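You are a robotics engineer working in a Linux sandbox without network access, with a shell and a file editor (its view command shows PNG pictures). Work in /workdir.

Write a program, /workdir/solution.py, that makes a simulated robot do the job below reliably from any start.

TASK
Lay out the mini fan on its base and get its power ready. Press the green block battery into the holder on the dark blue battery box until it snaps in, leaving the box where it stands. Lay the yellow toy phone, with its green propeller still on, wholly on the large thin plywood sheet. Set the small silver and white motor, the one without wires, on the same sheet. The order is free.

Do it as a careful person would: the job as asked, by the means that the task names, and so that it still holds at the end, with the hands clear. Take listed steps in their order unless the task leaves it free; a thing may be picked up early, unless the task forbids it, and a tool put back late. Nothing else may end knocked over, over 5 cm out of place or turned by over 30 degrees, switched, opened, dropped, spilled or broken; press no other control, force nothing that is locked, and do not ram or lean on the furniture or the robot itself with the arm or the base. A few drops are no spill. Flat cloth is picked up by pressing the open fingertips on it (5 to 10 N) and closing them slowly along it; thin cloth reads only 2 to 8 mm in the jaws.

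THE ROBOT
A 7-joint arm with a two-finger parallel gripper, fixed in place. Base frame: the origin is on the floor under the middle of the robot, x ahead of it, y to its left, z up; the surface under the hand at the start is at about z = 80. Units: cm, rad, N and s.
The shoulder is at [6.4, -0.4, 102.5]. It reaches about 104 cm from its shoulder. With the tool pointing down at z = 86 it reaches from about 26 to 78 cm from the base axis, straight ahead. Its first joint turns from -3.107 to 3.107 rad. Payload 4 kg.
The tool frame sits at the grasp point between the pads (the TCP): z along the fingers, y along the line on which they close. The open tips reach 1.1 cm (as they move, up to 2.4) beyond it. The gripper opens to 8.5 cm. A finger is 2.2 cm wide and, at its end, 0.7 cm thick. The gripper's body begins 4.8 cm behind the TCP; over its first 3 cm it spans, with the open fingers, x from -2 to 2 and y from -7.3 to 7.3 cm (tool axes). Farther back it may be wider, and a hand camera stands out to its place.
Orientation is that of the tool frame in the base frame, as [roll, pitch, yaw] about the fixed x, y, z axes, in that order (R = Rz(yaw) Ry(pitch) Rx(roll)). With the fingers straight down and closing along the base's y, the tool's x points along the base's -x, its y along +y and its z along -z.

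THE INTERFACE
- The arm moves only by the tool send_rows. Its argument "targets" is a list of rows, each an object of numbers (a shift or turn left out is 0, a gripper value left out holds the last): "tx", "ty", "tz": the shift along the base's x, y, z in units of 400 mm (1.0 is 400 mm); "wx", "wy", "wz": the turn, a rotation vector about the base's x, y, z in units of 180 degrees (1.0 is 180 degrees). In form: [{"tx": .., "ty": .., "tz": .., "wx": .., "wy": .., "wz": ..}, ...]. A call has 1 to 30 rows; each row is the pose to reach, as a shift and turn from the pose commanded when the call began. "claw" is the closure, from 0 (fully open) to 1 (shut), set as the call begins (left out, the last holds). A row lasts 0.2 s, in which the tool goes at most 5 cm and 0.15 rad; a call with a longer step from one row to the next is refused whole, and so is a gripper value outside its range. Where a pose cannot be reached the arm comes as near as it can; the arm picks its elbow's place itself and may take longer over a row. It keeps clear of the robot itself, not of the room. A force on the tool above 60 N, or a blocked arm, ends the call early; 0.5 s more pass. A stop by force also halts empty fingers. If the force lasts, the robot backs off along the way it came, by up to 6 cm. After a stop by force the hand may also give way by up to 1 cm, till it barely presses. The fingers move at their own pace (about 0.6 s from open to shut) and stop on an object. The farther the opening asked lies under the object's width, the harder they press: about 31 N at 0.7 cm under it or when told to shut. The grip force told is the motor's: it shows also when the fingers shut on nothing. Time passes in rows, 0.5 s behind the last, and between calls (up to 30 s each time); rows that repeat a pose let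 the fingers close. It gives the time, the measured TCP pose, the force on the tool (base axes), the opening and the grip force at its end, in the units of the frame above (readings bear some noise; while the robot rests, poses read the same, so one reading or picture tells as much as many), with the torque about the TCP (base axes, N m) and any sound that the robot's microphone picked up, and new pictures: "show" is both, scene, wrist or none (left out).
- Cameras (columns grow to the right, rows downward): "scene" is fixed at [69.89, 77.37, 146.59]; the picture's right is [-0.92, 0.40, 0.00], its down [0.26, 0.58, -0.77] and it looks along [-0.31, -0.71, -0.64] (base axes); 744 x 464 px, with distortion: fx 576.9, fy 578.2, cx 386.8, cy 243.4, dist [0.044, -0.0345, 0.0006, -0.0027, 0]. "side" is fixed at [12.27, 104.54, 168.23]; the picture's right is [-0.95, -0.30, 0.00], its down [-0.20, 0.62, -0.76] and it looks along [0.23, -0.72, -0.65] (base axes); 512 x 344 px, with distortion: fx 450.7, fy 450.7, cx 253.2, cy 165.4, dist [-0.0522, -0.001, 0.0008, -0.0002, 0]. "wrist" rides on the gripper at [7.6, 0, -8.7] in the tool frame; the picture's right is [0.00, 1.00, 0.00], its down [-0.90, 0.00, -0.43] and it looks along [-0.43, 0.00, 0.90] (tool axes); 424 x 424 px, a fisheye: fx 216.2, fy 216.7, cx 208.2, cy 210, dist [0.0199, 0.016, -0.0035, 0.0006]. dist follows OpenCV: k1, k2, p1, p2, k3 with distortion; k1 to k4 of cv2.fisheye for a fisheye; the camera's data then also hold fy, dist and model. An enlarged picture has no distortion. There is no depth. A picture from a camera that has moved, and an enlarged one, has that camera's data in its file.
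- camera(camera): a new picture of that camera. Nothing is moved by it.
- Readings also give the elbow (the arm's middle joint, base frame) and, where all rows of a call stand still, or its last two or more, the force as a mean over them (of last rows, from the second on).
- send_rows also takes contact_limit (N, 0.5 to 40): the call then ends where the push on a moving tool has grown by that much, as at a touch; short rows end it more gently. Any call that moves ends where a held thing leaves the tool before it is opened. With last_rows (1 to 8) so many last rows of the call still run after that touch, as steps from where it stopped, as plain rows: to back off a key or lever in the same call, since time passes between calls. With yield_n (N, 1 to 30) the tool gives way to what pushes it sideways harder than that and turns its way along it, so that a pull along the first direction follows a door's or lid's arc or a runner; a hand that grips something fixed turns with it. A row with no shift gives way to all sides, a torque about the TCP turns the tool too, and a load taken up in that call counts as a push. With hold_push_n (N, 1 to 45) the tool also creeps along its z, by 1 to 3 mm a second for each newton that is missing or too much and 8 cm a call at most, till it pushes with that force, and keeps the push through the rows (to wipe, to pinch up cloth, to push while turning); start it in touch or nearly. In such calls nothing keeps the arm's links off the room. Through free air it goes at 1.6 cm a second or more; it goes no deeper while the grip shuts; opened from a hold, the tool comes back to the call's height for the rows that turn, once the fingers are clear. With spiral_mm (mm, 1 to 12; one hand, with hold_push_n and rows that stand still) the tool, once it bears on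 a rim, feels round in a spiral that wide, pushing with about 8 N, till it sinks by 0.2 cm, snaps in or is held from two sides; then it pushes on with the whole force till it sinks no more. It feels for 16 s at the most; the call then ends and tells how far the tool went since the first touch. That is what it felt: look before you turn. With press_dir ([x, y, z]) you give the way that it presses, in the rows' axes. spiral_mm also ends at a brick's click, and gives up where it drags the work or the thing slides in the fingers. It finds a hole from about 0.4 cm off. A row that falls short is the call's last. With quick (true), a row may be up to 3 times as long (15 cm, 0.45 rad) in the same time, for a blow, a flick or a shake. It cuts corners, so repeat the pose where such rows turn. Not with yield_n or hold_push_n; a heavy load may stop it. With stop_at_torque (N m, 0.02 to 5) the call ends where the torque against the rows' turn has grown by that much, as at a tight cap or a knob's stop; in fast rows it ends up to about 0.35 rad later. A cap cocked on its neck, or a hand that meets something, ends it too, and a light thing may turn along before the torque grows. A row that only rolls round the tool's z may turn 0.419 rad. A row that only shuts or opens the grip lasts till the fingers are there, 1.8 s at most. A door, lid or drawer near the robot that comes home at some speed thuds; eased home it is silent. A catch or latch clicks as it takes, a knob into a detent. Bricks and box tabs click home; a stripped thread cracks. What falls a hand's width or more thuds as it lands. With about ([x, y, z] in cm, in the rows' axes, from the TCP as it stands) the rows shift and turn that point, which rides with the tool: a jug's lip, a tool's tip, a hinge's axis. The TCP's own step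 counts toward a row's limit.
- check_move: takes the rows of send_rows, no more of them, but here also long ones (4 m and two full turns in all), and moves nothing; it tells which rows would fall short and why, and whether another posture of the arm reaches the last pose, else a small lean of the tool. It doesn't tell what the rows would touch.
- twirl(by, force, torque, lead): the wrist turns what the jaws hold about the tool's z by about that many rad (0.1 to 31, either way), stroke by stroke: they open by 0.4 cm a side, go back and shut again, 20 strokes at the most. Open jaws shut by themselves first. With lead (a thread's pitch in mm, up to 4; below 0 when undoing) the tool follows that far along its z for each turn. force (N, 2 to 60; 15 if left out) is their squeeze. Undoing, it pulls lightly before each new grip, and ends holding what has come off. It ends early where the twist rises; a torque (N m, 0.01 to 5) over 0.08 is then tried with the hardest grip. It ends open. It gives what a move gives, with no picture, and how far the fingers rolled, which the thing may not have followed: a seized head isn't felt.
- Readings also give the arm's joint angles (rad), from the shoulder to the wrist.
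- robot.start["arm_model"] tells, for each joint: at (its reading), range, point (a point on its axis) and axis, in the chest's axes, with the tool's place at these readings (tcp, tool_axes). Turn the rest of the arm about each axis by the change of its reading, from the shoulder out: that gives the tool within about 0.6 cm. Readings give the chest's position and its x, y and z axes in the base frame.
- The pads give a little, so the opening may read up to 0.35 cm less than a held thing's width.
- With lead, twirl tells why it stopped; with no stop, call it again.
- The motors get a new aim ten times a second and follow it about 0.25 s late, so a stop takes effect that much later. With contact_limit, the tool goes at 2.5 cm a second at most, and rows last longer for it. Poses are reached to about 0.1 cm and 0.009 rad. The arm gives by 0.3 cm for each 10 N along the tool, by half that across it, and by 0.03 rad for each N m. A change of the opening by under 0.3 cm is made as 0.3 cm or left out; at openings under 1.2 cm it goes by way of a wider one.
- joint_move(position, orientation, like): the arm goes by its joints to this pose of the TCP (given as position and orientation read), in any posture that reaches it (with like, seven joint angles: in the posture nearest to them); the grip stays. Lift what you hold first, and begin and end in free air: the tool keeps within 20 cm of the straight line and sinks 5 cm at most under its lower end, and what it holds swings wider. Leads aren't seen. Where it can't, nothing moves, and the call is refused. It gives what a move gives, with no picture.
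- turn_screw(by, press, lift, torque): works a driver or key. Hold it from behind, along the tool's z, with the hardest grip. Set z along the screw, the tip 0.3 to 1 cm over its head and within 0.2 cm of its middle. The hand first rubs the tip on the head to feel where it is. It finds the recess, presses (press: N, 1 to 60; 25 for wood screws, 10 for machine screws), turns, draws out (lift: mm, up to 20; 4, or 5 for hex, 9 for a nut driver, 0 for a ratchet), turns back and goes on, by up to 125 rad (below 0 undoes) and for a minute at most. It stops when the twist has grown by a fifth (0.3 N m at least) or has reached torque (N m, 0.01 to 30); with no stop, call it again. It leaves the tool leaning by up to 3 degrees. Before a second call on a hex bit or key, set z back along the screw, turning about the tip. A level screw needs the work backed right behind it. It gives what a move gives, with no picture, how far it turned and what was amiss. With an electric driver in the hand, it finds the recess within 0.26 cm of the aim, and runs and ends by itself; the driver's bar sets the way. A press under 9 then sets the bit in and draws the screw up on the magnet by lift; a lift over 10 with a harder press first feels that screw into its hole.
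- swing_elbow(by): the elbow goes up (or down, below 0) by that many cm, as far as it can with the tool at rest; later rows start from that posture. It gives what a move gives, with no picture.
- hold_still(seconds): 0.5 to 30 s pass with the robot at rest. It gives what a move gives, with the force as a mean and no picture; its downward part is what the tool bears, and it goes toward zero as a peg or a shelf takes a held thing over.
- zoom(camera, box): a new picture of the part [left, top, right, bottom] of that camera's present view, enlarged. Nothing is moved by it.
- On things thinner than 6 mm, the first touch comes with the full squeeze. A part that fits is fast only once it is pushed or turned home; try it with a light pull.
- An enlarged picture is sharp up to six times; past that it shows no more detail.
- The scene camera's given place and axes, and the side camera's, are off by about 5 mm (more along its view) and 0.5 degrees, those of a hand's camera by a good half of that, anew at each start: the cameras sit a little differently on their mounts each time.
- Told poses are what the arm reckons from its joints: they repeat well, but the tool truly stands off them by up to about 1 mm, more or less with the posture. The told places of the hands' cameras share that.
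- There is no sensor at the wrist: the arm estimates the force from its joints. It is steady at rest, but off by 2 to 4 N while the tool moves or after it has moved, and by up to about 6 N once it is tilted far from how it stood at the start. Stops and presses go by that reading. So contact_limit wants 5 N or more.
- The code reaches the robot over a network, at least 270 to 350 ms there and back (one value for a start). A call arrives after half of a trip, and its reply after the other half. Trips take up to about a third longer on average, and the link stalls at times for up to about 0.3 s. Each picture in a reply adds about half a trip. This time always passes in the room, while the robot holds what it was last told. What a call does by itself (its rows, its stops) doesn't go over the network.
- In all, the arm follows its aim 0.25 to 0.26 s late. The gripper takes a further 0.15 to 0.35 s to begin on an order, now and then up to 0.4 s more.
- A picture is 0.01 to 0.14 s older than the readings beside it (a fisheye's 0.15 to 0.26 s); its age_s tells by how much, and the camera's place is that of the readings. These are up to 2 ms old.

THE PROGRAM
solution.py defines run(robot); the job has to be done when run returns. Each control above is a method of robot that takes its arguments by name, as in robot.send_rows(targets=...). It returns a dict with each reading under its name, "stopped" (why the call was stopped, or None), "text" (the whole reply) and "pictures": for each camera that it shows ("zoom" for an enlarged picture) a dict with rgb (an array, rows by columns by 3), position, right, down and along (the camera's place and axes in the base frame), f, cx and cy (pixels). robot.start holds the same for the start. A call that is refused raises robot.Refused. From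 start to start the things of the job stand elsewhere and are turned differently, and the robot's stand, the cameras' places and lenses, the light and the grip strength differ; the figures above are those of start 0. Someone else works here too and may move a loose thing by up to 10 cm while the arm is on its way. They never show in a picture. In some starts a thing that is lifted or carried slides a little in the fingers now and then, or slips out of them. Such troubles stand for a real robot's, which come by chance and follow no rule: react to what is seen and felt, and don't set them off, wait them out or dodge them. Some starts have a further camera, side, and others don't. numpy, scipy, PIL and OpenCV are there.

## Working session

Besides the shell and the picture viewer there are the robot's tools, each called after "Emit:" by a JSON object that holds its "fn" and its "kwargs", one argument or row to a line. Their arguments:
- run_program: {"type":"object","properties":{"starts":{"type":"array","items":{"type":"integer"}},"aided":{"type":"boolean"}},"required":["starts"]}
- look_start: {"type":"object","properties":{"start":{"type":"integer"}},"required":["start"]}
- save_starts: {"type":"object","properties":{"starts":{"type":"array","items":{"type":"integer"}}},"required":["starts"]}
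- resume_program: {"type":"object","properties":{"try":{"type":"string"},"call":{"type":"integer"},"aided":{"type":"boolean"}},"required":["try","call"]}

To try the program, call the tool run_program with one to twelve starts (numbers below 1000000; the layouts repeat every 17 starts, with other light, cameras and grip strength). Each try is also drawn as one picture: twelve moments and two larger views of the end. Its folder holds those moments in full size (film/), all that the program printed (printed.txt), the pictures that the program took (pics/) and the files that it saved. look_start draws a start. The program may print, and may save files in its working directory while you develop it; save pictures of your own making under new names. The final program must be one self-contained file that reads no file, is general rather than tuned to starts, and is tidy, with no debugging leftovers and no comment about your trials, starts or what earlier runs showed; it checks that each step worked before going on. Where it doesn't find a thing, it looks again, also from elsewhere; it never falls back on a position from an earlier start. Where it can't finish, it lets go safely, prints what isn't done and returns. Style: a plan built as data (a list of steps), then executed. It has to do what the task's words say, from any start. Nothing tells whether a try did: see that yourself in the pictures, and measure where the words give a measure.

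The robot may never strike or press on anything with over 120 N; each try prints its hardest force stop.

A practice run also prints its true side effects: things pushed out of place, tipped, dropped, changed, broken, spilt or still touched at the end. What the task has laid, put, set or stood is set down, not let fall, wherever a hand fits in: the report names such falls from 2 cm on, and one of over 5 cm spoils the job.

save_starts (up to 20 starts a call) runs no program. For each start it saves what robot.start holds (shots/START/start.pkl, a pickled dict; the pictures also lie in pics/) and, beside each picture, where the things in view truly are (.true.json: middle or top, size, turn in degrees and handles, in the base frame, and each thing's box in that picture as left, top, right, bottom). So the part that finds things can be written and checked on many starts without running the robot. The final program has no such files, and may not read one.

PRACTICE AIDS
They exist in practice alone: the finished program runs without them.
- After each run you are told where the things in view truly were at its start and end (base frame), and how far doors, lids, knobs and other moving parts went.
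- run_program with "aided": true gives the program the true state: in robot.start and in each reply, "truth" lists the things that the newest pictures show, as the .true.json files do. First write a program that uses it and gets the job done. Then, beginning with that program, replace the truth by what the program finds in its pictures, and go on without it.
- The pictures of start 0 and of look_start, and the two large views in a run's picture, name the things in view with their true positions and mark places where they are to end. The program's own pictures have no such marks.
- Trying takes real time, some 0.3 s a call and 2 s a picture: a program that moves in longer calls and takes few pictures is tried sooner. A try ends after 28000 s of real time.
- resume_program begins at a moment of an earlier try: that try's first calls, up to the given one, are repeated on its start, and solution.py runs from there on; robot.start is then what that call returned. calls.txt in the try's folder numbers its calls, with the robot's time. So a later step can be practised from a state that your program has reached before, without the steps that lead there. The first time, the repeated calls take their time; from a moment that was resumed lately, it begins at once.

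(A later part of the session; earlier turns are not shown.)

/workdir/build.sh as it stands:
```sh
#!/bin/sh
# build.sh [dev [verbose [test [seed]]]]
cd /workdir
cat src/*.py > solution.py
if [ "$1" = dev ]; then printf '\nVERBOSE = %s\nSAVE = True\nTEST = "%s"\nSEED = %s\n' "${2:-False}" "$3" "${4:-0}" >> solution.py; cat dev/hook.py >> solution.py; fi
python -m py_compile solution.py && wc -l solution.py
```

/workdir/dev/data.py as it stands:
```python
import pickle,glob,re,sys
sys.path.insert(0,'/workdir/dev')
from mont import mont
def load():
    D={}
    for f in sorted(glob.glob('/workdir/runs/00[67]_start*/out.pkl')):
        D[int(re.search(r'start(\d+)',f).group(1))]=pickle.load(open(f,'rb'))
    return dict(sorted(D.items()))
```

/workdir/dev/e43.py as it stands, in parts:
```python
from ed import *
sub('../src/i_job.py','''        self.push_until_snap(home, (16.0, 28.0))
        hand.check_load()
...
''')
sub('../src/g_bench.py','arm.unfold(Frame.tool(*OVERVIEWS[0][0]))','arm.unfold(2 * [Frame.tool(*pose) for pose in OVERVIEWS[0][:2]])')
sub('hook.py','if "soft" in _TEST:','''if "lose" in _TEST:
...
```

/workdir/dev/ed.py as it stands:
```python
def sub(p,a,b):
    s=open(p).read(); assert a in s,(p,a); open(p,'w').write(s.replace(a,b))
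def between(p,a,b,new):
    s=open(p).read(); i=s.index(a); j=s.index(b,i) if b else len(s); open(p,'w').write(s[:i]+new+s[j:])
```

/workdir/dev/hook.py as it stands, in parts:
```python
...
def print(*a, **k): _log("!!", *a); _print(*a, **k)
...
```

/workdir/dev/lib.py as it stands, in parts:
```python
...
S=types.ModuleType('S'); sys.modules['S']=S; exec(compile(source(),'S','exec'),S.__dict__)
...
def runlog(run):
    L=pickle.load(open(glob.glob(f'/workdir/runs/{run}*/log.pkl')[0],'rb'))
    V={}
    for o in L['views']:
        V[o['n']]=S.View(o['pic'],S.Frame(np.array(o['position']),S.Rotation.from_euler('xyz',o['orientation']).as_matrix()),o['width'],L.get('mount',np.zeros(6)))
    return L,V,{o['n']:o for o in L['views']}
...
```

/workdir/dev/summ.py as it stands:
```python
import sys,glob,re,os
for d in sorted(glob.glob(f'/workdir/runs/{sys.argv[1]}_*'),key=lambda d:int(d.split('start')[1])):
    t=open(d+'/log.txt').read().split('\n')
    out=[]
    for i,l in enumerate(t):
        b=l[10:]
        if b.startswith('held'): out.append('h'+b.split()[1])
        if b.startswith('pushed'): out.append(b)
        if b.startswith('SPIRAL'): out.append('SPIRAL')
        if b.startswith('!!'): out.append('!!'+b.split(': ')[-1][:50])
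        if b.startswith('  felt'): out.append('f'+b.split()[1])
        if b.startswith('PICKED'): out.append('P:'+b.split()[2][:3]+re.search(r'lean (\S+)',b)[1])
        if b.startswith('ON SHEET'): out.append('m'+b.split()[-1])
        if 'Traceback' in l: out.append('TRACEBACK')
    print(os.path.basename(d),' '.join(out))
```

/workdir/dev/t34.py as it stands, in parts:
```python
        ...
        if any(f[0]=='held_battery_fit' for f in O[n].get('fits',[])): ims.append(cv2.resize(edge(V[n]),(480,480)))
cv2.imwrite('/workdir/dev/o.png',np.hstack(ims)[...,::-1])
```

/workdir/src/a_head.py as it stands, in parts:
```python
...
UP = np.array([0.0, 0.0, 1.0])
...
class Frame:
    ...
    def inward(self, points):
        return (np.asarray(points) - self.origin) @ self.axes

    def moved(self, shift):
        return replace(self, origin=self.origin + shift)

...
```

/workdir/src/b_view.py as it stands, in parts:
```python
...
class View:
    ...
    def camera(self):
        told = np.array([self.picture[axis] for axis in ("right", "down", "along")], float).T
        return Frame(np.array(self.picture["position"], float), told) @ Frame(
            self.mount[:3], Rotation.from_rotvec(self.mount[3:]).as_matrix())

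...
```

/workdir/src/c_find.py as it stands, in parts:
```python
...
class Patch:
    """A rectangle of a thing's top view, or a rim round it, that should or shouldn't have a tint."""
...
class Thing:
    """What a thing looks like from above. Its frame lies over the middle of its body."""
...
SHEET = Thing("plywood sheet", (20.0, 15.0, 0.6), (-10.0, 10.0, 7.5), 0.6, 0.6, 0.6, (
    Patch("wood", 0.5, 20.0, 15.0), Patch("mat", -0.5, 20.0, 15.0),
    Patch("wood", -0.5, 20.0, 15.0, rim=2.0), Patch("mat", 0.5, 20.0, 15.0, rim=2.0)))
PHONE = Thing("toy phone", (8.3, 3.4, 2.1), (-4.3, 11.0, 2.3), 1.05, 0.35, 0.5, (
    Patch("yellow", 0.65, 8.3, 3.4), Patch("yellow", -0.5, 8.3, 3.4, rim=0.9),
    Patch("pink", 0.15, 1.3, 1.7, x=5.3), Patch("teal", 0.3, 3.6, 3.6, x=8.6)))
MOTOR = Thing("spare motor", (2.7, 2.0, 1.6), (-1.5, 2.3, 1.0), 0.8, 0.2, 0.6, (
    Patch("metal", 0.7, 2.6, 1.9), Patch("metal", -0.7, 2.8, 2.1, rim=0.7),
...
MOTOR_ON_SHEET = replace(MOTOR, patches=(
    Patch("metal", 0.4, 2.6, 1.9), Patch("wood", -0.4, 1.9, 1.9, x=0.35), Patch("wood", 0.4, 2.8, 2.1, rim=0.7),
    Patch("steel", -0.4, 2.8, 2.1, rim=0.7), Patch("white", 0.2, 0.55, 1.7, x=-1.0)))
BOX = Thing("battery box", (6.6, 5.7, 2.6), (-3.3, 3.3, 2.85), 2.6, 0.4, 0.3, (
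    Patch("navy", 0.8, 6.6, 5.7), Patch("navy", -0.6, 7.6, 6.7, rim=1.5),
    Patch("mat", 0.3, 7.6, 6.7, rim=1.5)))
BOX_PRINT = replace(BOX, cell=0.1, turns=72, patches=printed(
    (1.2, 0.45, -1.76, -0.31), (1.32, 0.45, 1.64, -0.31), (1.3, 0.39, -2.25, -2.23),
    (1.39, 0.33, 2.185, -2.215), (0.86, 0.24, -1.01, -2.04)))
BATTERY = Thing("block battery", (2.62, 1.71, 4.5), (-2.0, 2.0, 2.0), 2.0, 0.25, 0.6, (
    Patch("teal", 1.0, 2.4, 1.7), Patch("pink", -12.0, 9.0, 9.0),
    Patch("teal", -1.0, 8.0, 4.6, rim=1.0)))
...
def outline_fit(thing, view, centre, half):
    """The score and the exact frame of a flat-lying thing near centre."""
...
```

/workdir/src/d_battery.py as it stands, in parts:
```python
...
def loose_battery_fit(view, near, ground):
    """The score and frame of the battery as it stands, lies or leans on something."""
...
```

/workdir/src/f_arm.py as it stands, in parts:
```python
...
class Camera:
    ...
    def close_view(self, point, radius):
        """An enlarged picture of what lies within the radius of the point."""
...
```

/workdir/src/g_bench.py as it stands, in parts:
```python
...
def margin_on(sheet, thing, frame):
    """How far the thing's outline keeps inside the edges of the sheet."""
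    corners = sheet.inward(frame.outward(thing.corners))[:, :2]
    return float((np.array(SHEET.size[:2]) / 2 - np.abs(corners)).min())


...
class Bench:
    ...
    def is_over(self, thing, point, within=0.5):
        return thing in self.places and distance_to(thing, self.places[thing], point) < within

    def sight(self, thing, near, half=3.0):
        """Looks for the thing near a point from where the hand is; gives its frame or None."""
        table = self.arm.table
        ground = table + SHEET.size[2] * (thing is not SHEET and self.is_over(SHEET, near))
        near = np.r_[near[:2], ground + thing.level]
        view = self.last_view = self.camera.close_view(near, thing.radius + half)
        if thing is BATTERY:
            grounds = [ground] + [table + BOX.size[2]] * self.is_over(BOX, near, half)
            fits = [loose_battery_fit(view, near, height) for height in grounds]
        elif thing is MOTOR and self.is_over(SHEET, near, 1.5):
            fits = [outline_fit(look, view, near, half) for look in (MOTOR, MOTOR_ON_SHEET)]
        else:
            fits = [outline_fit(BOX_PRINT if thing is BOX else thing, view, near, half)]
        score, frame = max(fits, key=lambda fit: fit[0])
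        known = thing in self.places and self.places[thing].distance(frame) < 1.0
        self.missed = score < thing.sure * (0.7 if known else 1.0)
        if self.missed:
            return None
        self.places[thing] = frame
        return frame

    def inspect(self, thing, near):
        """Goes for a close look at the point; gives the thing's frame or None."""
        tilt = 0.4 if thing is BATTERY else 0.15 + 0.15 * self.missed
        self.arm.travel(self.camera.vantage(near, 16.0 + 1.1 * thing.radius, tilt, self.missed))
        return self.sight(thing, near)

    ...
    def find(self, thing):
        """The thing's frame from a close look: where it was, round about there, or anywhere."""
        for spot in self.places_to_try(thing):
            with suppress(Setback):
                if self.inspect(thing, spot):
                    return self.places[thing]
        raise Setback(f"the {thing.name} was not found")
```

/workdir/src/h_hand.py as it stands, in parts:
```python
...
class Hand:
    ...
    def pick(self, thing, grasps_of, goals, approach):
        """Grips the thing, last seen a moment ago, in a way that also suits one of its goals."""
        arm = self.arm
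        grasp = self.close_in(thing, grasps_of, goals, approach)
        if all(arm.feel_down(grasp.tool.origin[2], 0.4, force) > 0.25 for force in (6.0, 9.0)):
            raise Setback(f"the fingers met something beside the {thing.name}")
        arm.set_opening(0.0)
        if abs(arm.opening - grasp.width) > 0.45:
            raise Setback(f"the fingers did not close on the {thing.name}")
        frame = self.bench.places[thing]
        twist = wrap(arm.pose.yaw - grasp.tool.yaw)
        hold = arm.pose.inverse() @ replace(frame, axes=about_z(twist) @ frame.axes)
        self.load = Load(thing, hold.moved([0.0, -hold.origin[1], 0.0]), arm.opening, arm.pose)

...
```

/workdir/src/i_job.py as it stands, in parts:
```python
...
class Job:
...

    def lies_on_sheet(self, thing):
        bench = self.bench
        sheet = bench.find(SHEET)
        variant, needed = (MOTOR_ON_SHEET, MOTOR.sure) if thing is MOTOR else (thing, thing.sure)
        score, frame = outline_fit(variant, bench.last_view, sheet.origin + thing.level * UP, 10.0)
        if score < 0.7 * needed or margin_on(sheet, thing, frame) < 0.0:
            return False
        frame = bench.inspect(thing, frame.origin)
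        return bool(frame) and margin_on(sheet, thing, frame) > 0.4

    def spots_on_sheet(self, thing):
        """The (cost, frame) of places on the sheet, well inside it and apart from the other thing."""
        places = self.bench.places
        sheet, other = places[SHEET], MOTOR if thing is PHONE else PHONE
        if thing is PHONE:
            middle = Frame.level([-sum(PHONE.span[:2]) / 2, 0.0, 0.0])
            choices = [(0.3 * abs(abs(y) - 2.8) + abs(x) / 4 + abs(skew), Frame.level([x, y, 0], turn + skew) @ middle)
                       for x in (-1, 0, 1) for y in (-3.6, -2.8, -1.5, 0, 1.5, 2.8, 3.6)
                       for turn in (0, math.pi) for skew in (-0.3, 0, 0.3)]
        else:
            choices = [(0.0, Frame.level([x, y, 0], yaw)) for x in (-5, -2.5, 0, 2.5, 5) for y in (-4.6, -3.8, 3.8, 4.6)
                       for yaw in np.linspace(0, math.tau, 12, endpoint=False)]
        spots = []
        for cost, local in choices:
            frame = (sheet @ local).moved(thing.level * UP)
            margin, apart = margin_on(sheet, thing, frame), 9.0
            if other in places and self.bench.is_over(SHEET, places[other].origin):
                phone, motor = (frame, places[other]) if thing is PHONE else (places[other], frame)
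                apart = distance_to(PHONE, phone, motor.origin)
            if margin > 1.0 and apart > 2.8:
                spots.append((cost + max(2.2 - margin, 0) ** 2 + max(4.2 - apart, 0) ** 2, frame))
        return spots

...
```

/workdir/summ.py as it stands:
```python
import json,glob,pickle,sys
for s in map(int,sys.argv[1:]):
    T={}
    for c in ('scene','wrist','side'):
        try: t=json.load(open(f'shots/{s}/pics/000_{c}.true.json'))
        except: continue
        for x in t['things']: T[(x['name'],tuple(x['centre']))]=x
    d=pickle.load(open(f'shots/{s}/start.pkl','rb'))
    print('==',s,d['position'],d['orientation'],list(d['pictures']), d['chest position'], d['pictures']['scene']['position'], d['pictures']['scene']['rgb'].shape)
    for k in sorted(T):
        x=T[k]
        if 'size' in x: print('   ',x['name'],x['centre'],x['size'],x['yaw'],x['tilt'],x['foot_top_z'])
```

```bash
cd /workdir && python dev/summ.py 018 | cut -c1-420; sed -n '/PICKED toy/,$p' runs/018_start9/log.txt | cut -c1-150 | head -22; grep -n "PICKED toy" runs/018_start9/log.txt; cd dev; cat > t35.py <<'EOF'
from lib import *
import sys
run=sys.argv[1]; L,V,O=runlog(run)
ims=[]
for n in map(int,sys.argv[2:]):
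    k=min(V,key=lambda k:abs(k-n)); im=cv2.resize(np.ascontiguousarray(V[k].picture['rgb']),(400,400)); cv2.putText(im,str(k),(5,20),0,.7,(255,255,0),2); ims.append(im)
while len(ims)%4 and len(ims)>4: ims.append(np.zeros_like(ims[0]))
cv2.imwrite('/workdir/dev/o.png',np.vstack([np.hstack(ims[i:i+4]) for i in range(0,len(ims),4)])[...,::-1])
EOF
python t35.py 018_start9 42 46 48 60
```

```text
018_start0 f-0.02 P:pho-0.0 !!at 11.5 !!the toy phone slipped out of the fingers f-0.03 P:pho-0.0 f1.47 f1.48 m2.22 f0.04 P:mot0.01 !!at 8.4 !!the spare motor slipped out of the fingers f-0.0 P:mot0.0 f0.9 m2.55 m2.19 m2.56
018_start2 f-0.02 P:pho0.0 !!at 10.1 !!the toy phone slipped out of the fingers f-0.09 P:pho-0.0 f1.43 f1.46 m2.1 f0.01 P:mot-0.0 !!at 5.0 !!the spare motor slipped out of the fingers !!the spare motor is no longer where it was f-0.0 P:mot0.0 f1.44 f1.44 m2.28 m2.1 m2.15
018_start6 f-0.04 P:pho0.17 !!at 9.7 !!the toy phone slipped out of the fingers f0.01 P:pho-0.17 f0.89 m2.04 f-0.0 P:mot-0.35 !!at 5.2 !!the spare motor slipped out of the fingers f0.03 P:mot-0.35 f0.87 f-0.09 P:mot-0.35 f0.92 m1.64 m2.06 f-0.0 P:mot-0.35 f0.91 m1.57
018_start9 f0.0 P:pho0.0 !!at 2.0 !!the toy phone slipped out of the fingers f-0.05 !!the fingers did not close on the toy phone f-0.07 !!the fingers did not close on the toy phone f-0.02 !!the fingers did not close on the toy phone f-0.03 !!the fingers did not close on the toy phone f-0.04 !!the fingers did not close on the toy phone f-0.03 !!the fingers did not close on the toy phone f-0.11 !!the fingers did not cl
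018_start12 f-0.05 P:pho0.0 !!at 11.6 !!the toy phone slipped out of the fingers f0.01 P:pho0.0 f0.63 m2.07 !!the spare motor is no longer where it was f0.03 P:mot0.0 !!at 5.5 !!the spare motor slipped out of the fingers f0.16 P:mot0.0 f0.8 m2.59 m2.09 m2.62
018_start14 f-0.0 P:pho-0.0 !!at 10.5 !!the toy phone slipped out of the fingers f-0.0 P:pho0.0 f0.69 m2.24 f0.01 P:mot-0.0 !!at 5.0 !!the spare motor slipped out of the fingers f0.02 P:mot0.0 f0.9 m2.69 m2.22 m2.66
[ 31  72] PICKED toy phone [61.86, 33.8, 82.7] head -1.55 lean 0.0 w 3.4 F 39.1
[ 31  72] goal [48.08, 43.54, 83.3] head -2.62 lean 0.0
[ 34  77] !! DROP: at 2.0
[ 35  79] !! Setback in 'lay the phone on the sheet': the toy phone slipped out of the fingers
[ 39  85] fit plywood sheet 0.91 [44.6, 44.8, 80.6] 0.51 err [0.02, 0.04] yaw 0.0 tilt 0
[ 39  85] fit toy phone 0.57 [53.8, 42.7, 81.7] -2.66 err [0.65, 0.31] yaw -89.6 tilt 90
[ 41  88] fit toy phone 0.5 [53.4, 42.8, 81.7] -2.66 err [0.34, 0.36] yaw -89.3 tilt 90
[ 44  95] fit toy phone 0.42 [53.5, 42.9, 81.7] -2.69 err [0.38, 0.54] yaw 89.0 tilt 90
[ 52 113] fit toy phone 0.51 [53.2, 42.7, 81.7] -2.66 err [0.08, 0.3] yaw -89.5 tilt 90
[ 54 116] fit toy phone 0.58 [52.4, 42.4, 81.7] -2.64 err [-0.65, -0.01] yaw -88.4 tilt 90
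[ 56 119] fit toy phone 0.58 [52.0, 42.1, 81.7] -2.64 err [-1.1, -0.3] yaw -88.4 tilt 90
[ 59 127]   felt -0.05 z 83.27 F [-0.0, 0.0, 1.0] 
[ 60 129] !! Setback in 'lay the phone on the sheet': the fingers did not close on the toy phone
[ 65 136] fit plywood sheet 0.92 [44.6, 44.9, 80.6] 0.52 err [0.04, 0.09] yaw 1.0 tilt 0
[ 65 136] fit toy phone 0.69 [53.4, 43.2, 81.7] -2.67 err [0.74, 0.19] yaw 88.8 tilt 88
[ 67 139] fit toy phone 0.54 [53.0, 43.1, 81.7] -2.7 err [0.32, 0.11] yaw 87.4 tilt 88
[ 69 142] fit toy phone 0.56 [52.2, 42.7, 81.7] -2.68 err [-0.52, -0.27] yaw 88.4 tilt 88
[ 71 145] fit toy phone 0.56 [51.6, 42.5, 81.7] -2.67 err [-1.07, -0.5] yaw 88.8 tilt 88
[ 74 152]   felt -0.07 z 83.25 F [1.0, -1.0, 1.0] 
[ 75 155] !! Setback in 'lay the phone on the sheet': the fingers did not close on the toy phone
[ 80 162] fit plywood sheet 0.92 [44.6, 44.9, 80.6] 0.52 err [-0.03, 0.11] yaw 1.0 tilt 0
[ 80 162] fit toy phone 0.68 [53.3, 43.2, 81.7] -2.68 err [0.64, 0.22] yaw 89.2 tilt 88
8:[ 31  72] PICKED toy phone [61.86, 33.8, 82.7] head -1.55 lean 0.0 w 3.4 F 39.1
127:[275 479] PICKED toy phone [53.08, 39.56, 82.92] head -2.82 lean 0.0 w 3.6 F 39.6
```

View /workdir/dev/o.png

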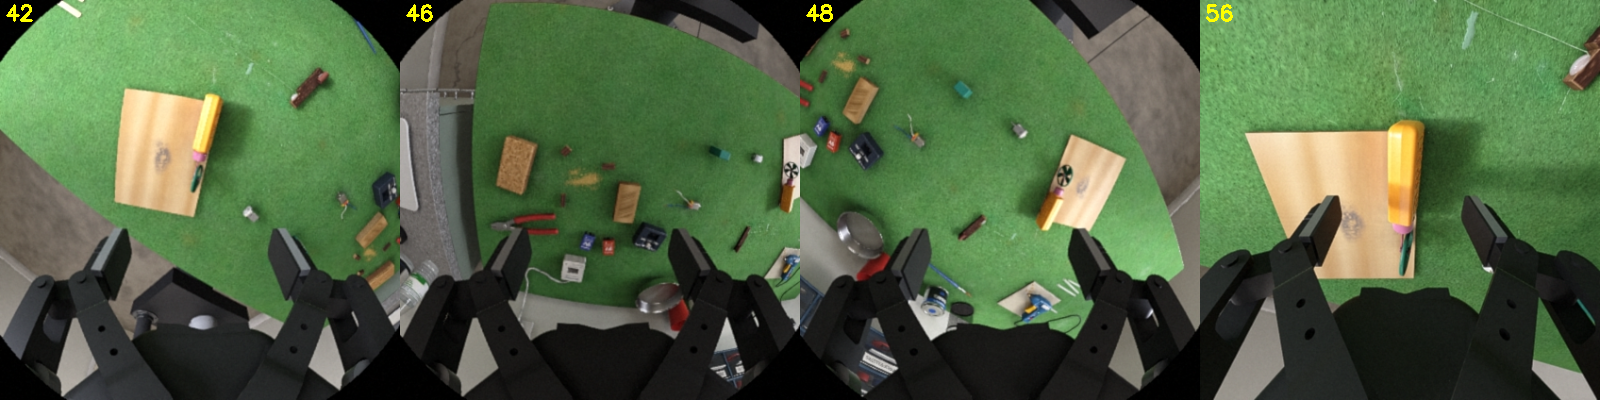

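```bash
cd /workdir && sed -n '/PICKED spare/,$p' runs/018_start6/log.txt | cut -c1-150 | sed -n '4,60p' | grep -v "toy phone\|goal"
```

```text
[ 81 170] !! Setback in 'set the motor on the sheet': the spare motor slipped out of the fingers
[ 85 175] fit plywood sheet 0.87 [32.4, 68.9, 80.6] 2.15 err [0.02, -0.05] yaw 0.0 tilt 0
[ 85 175] fit spare motor 0.32 [28.2, 69.5, 81.4] 2.6 err [-12.23, 13.42] yaw 42.9 tilt 92
[ 87 178] fit spare motor 0.24 [37.6, 62.1, 81.4] 1.9 err [-2.75, 6.04] yaw 2.7 tilt 92
[ 87 178] fit spare motor 0.19 [38.6, 60.3, 81.4] -1.01 err [-1.84, 4.25] yaw 16.3 tilt 92
[ 90 184] fit spare motor 0.43 [35.1, 65.4, 81.4] -1.07 err [-5.28, 9.34] yaw 12.5 tilt 92
[ 90 184] fit spare motor 0.21 [34.1, 60.5, 81.4] -2.47 err [-6.3, 4.43] yaw -67.6 tilt 92
[ 92 189] fit spare motor 0.67 [40.5, 55.9, 80.8] 1.86 err [0.07, -0.19] yaw 0.8 tilt 92
[ 94 192] fit spare motor 0.68 [40.4, 56.0, 80.8] 1.86 err [0.03, -0.12] yaw 0.4 tilt 92
[ 96 194] fit spare motor 0.66 [40.5, 56.0, 80.8] 1.86 err [0.06, -0.11] yaw 0.5 tilt 92
[ 99 200]   felt 0.03 z 82.98 F [0.0, 2.0, -2.0] 
[100 202] PICKED spare motor [40.69, 55.36, 82.98] head -1.28 lean -0.35 w 2.0 F 41.9
[105 211]   felt 0.87 z 83.55 F [0.0, 1.0, 1.0] stop
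[110 218] fit plywood sheet 0.86 [32.4, 68.9, 80.6] 2.15 err [-0.03, 0.01] yaw 0.0 tilt 0
[110 218] fit spare motor 0.41 [38.4, 66.7, 81.4] -1.55 err [0.08, -0.17] yaw -2.0 tilt 92
[112 222] fit spare motor 0.55 [38.3, 66.9, 81.4] 1.63 err [0.03, 0.02] yaw 0.6 tilt 92
[112 222] fit spare motor 0.46 [38.4, 66.5, 81.4] -1.48 err [0.08, -0.45] yaw 2.1 tilt 92
[114 225] fit spare motor 0.59 [38.3, 66.8, 81.4] 1.62 err [0.03, -0.11] yaw -0.0 tilt 92
[114 225] fit spare motor 0.57 [38.4, 66.7, 81.4] 1.57 err [0.1, -0.17] yaw -3.3 tilt 92
[116 227] fit spare motor 0.31 [38.4, 66.8, 81.4] 1.67 err [0.06, -0.11] yaw 2.5 tilt 92
[116 227] fit spare motor 0.49 [38.3, 66.8, 81.4] -1.52 err [0.05, -0.1] yaw -0.0 tilt 92
[119 234]   felt -0.09 z 83.46 F [-0.0, 1.0, -1.0] 
[120 236] PICKED spare motor [38.37, 65.94, 83.55] head -1.52 lean -0.35 w 2.0 F 41.4
[124 242]   felt 0.92 z 83.57 F [-0.0, 1.0, -2.0] stop
[129 250] fit plywood sheet 0.86 [32.4, 68.9, 80.6] 2.15 err [0.01, 0.01] yaw 0.0 tilt 0
[129 250] fit spare motor 0.42 [38.3, 66.8, 81.4] -1.53 err [0.03, -0.11] yaw 0.5 tilt 92
[131 253] fit spare motor 0.59 [38.3, 66.9, 81.4] 1.62 err [-0.04, 0.04] yaw 0.8 tilt 92
[131 253] fit spare motor 0.49 [38.3, 66.6, 81.4] -1.51 err [0.03, -0.32] yaw 1.3 tilt 92
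[131 253] ON SHEET spare motor margin 1.64
[133 255] fit plywood sheet 0.86 [32.4, 68.9, 80.6] 2.15 err [-0.0, -0.02] yaw 0.0 tilt 0
[137 261] fit plywood sheet 0.86 [32.4, 68.9, 80.6] 2.15 err [-0.03, -0.01] yaw 0.0 tilt 0
[137 261] fit spare motor 0.41 [38.3, 66.7, 81.4] -1.54 err [0.04, -0.15] yaw -0.3 tilt 92
[139 263] fit spare motor 0.54 [38.3, 66.9, 81.4] 1.63 err [0.01, 0.02] yaw 1.2 tilt 92
[139 263] fit spare motor 0.46 [38.4, 66.5, 81.4] -1.52 err [0.06, -0.39] yaw 0.9 tilt 92
[141 266] fit spare motor 0.46 [38.3, 66.8, 81.4] 1.63 err [0.01, -0.11] yaw 1.2 tilt 92
[141 266] fit spare motor 0.5 [38.4, 66.8, 81.4] -1.55 err [0.08, -0.13] yaw -0.9 tilt 92
[143 268] fit spare motor 0.61 [38.2, 66.8, 81.4] 1.63 err [-0.07, -0.12] yaw 1.2 tilt 92
[143 268] fit spare motor 0.57 [38.3, 66.7, 81.4] 1.56 err [0.02, -0.18] yaw -2.6 tilt 92
[146 275]   felt -0.0 z 83.55 F [1.0, -0.0, -2.0] 
[147 277] PICKED spare motor [38.29, 66.05, 83.59] head -1.52 lean -0.35 w 2.0 F 41.9
[151 285]   felt 0.91 z 83.6 F [0.0, 2.0, 0.0] stop
[156 293] fit plywood sheet 0.86 [32.4, 68.9, 80.6] 2.15 err [0.01, -0.02] yaw 0.0 tilt 0
[156 293] fit spare motor 0.44 [38.3, 66.9, 81.4] -1.55 err [0.01, -0.03] yaw -0.8 tilt 92
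[158 295] fit spare motor 0.59 [38.3, 67.0, 81.4] 1.6 err [-0.03, 0.09] yaw -0.1 tilt 92
[158 295] fit spare motor 0.5 [38.3, 66.7, 81.4] -1.52 err [0.03, -0.21] yaw 1.2 tilt 92
[158 295] ON SHEET spare motor margin 1.57
[160 304] end; real 252
```

```bash
cd /workdir/dev && python t35.py 018_start6 92 110 112 116
```

```text
(no output)
```

View /workdir/dev/o.png

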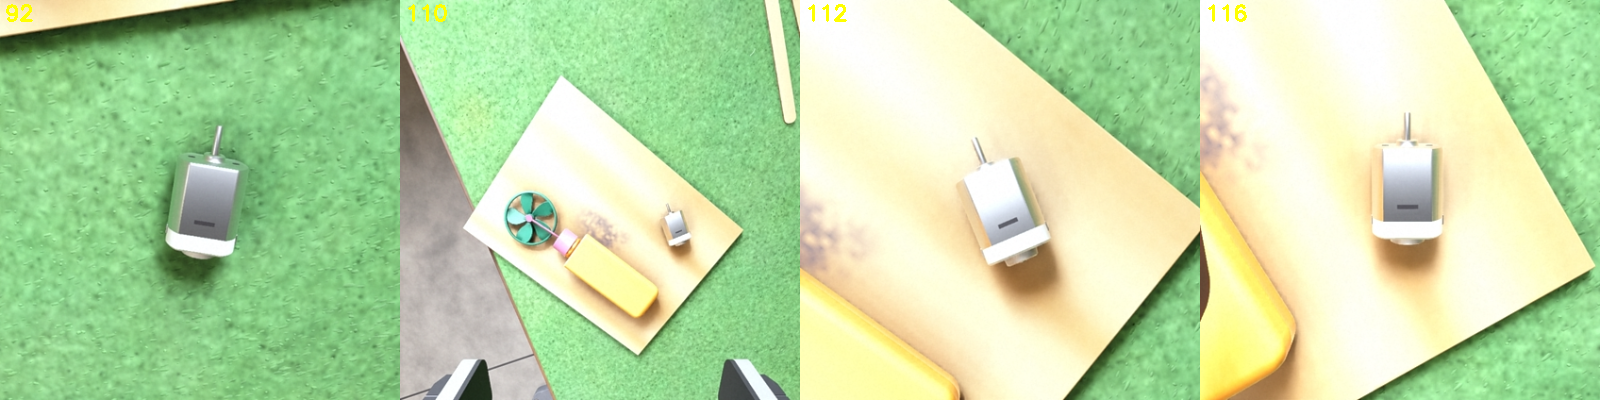

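```bash
cd /workdir/dev && cat > e44.py <<'EOF'
from ed import *
sub('../src/c_find.py','''MOTOR = Thing("spare motor"''','''PHONE_ON_EDGE = replace(PHONE, level=1.8, patches=(
    Patch("yellow", 0.65, 8.3, 2.3), Patch("yellow", -0.5, 8.5, 2.5, rim=0.9),
    Patch("pink", 0.15, 1.3, 1.7, x=5.3), Patch("teal", 0.3, 3.6, 2.2, x=8.6)))
MOTOR = Thing("spare motor"''')
between('../src/g_bench.py','    def sight(self','        score, frame = max(fits','''    def looks(self, thing, near):
        """The ways in which the thing may show at this place."""
        if thing is MOTOR and self.is_over(SHEET, near, 1.5):
            return MOTOR, MOTOR_ON_SHEET
        return {PHONE: (PHONE, PHONE_ON_EDGE), BOX: (BOX_PRINT,)}.get(thing, (thing,))

    def sight(self, thing, near, half=3.0):
        """Looks for the thing near a point from where the hand is; gives its frame or None."""
        table = self.arm.table
        ground = table + SHEET.size[2] * (thing is not SHEET and self.is_over(SHEET, near))
        near = np.r_[near[:2], ground + thing.level]
        view = self.last_view = self.camera.close_view(near, thing.radius + half)
        if thing is BATTERY:
            grounds = [ground] + [table + BOX.size[2]] * self.is_over(BOX, near, half)
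            fits = [loose_battery_fit(view, near, height) for height in grounds]
        else:
            fits = []
            for look in self.looks(thing, near):
                higher = (look.level - thing.level) * UP
                score, frame = outline_fit(look, view, near + higher, half)
                fits.append((score, frame.moved(-higher)))
''')
sub('../src/h_hand.py','''        if abs(arm.opening - grasp.width) > 0.45:
''','''        widths = [grasp.width] if thing is BATTERY else thing.size[1:]  # the others may lie on either side
        if min(abs(arm.opening - width) for width in widths) > 0.45:
''')
between('../src/i_job.py','    def lies_on_sheet(self','    def spots_on_sheet','''    def lies_on_sheet(self, thing):
        """Looks closely where the thing was left and where else the sheet seems to bear it."""
        bench = self.bench
        sheet = bench.find(SHEET)
        look = MOTOR_ON_SHEET if thing is MOTOR else thing
        score, seen = outline_fit(look, bench.last_view, sheet.origin + thing.level * UP, 10.0)
        for lead in (bench.places.get(thing), seen if score > 0.6 * thing.sure else None):
            if lead and margin_on(sheet, thing, lead) > 0.0 and bench.inspect(thing, lead.origin):
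                return margin_on(sheet, thing, bench.places[thing]) > 0.4
        return False

''')
EOF
python e44.py; cat > t36.py <<'EOF'
from lib import *
for run in ('018_start9','018_start0'):
    L,V,O=runlog(run)
    for n in sorted(V)[:40]:
        f=[f for f in O[n].get('fits',[]) if f[1]=='toy phone']
        if not f or len(O[n]['fits'])>1: continue
        t=O[n]['truth']['toy phone bottle']; c=np.array(t['centre'])
        out=[]
        for look in (S.PHONE,S.PHONE_ON_EDGE):
            sc,fr=S.outline_fit(look,V[n],f[0][3]+[0,0,look.level-S.PHONE.level],3)
            out.append(f'{sc:.2f} {fr.inward(c)[:2]}')
        print(run,n,c[2],*out)
EOF
python t36.py
```

```text
018_start9 23 81.0 1.00 [0.63 0.06] 0.86 [ 0.81 -0.15]
018_start9 25 81.0 0.99 [ 0.32 -0.01] 0.88 [ 0.78 -0.03]
018_start9 27 81.0 0.96 [ 0.11 -0.04] 0.87 [ 0.73 -0.08]
018_start9 41 82.4 0.50 [0.46 0.16] 0.64 [0.61 0.26]
018_start9 44 82.4 0.42 [0.58 0.32] 0.52 [ 0.66 -0.14]
018_start9 52 82.4 0.51 [0.21 0.24] 0.63 [0.48 0.19]
018_start9 54 82.4 0.58 [-0.58  0.3 ] 0.73 [0.07 0.41]
018_start9 56 82.4 0.58 [-1.11  0.26] 0.74 [-0.43  0.38]
018_start9 67 82.4 0.54 [ 0.34 -0.04] 0.74 [0.54 0.08]
018_start9 69 82.4 0.56 [-0.59 -0.01] 0.77 [0.02 0.06]
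018_start9 71 82.4 0.56 [-1.18  0.03] 0.74 [-0.43  0.07]
018_start9 82 82.4 0.54 [ 0.35 -0.05] 0.75 [0.54 0.09]
018_start9 84 82.4 0.57 [-0.57  0.01] 0.77 [0.05 0.07]
018_start9 86 82.4 0.56 [-1.22  0.01] 0.74 [-0.46  0.07]
018_start9 97 82.4 0.54 [ 0.48 -0.03] 0.74 [0.67 0.1 ]
018_start9 99 82.4 0.56 [-0.54  0.07] 0.76 [0.08 0.12]
018_start9 101 82.4 0.56 [-1.1   0.03] 0.73 [-0.33  0.1 ]
018_start9 112 82.4 0.55 [ 0.44 -0.04] 0.75 [0.64 0.1 ]
018_start9 114 82.4 0.56 [-0.54  0.06] 0.76 [0.08 0.11]
018_start9 116 82.4 0.56 [-1.14  0.05] 0.74 [-0.38  0.11]
018_start0 23 81.0 0.99 [0.77 0.04] 0.85 [ 0.83 -0.09]
018_start0 25 81.0 0.98 [ 0.97 -0.04] 0.84 [ 0.82 -0.19]
018_start0 27 81.0 0.88 [ 1.03 -0.07] 0.83 [ 0.83 -0.38]
018_start0 41 81.5 0.97 [0.8  0.05] 0.86 [ 0.82 -0.08]
018_start0 43 81.5 0.92 [1.01 0.1 ] 0.86 [0.88 0.08]
018_start0 45 81.5 0.90 [0.89 0.11] 0.90 [ 0.68 -0.02]
018_start0 62 81.6 0.91 [ 0.77 -0.11] 0.80 [ 0.75 -0.14]
018_start0 108 81.6 0.91 [ 0.77 -0.16] 0.80 [ 0.74 -0.17]
```

```bash
cd /workdir/dev && cat > e45.py <<'EOF'
from ed import *
sub('../src/c_find.py','''    Patch("yellow", 0.65, 8.3, 2.3), Patch("yellow", -0.5, 8.5, 2.5, rim=0.9),
    Patch("pink", 0.15, 1.3, 1.7, x=5.3), Patch("teal", 0.3, 3.6, 2.2, x=8.6)))''','''    Patch("yellow", 0.6, 8.3, 2.3), Patch("yellow", -0.5, 8.5, 2.5, rim=0.9),
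    Patch("pink", 0.15, 1.3, 1.7, x=5.3), Patch("teal", 0.25, 3.6, 2.2, x=8.6)))''')
EOF
python e45.py; cd ..; ./build.sh dev False "" 0
```

```text
1468 solution.py
```

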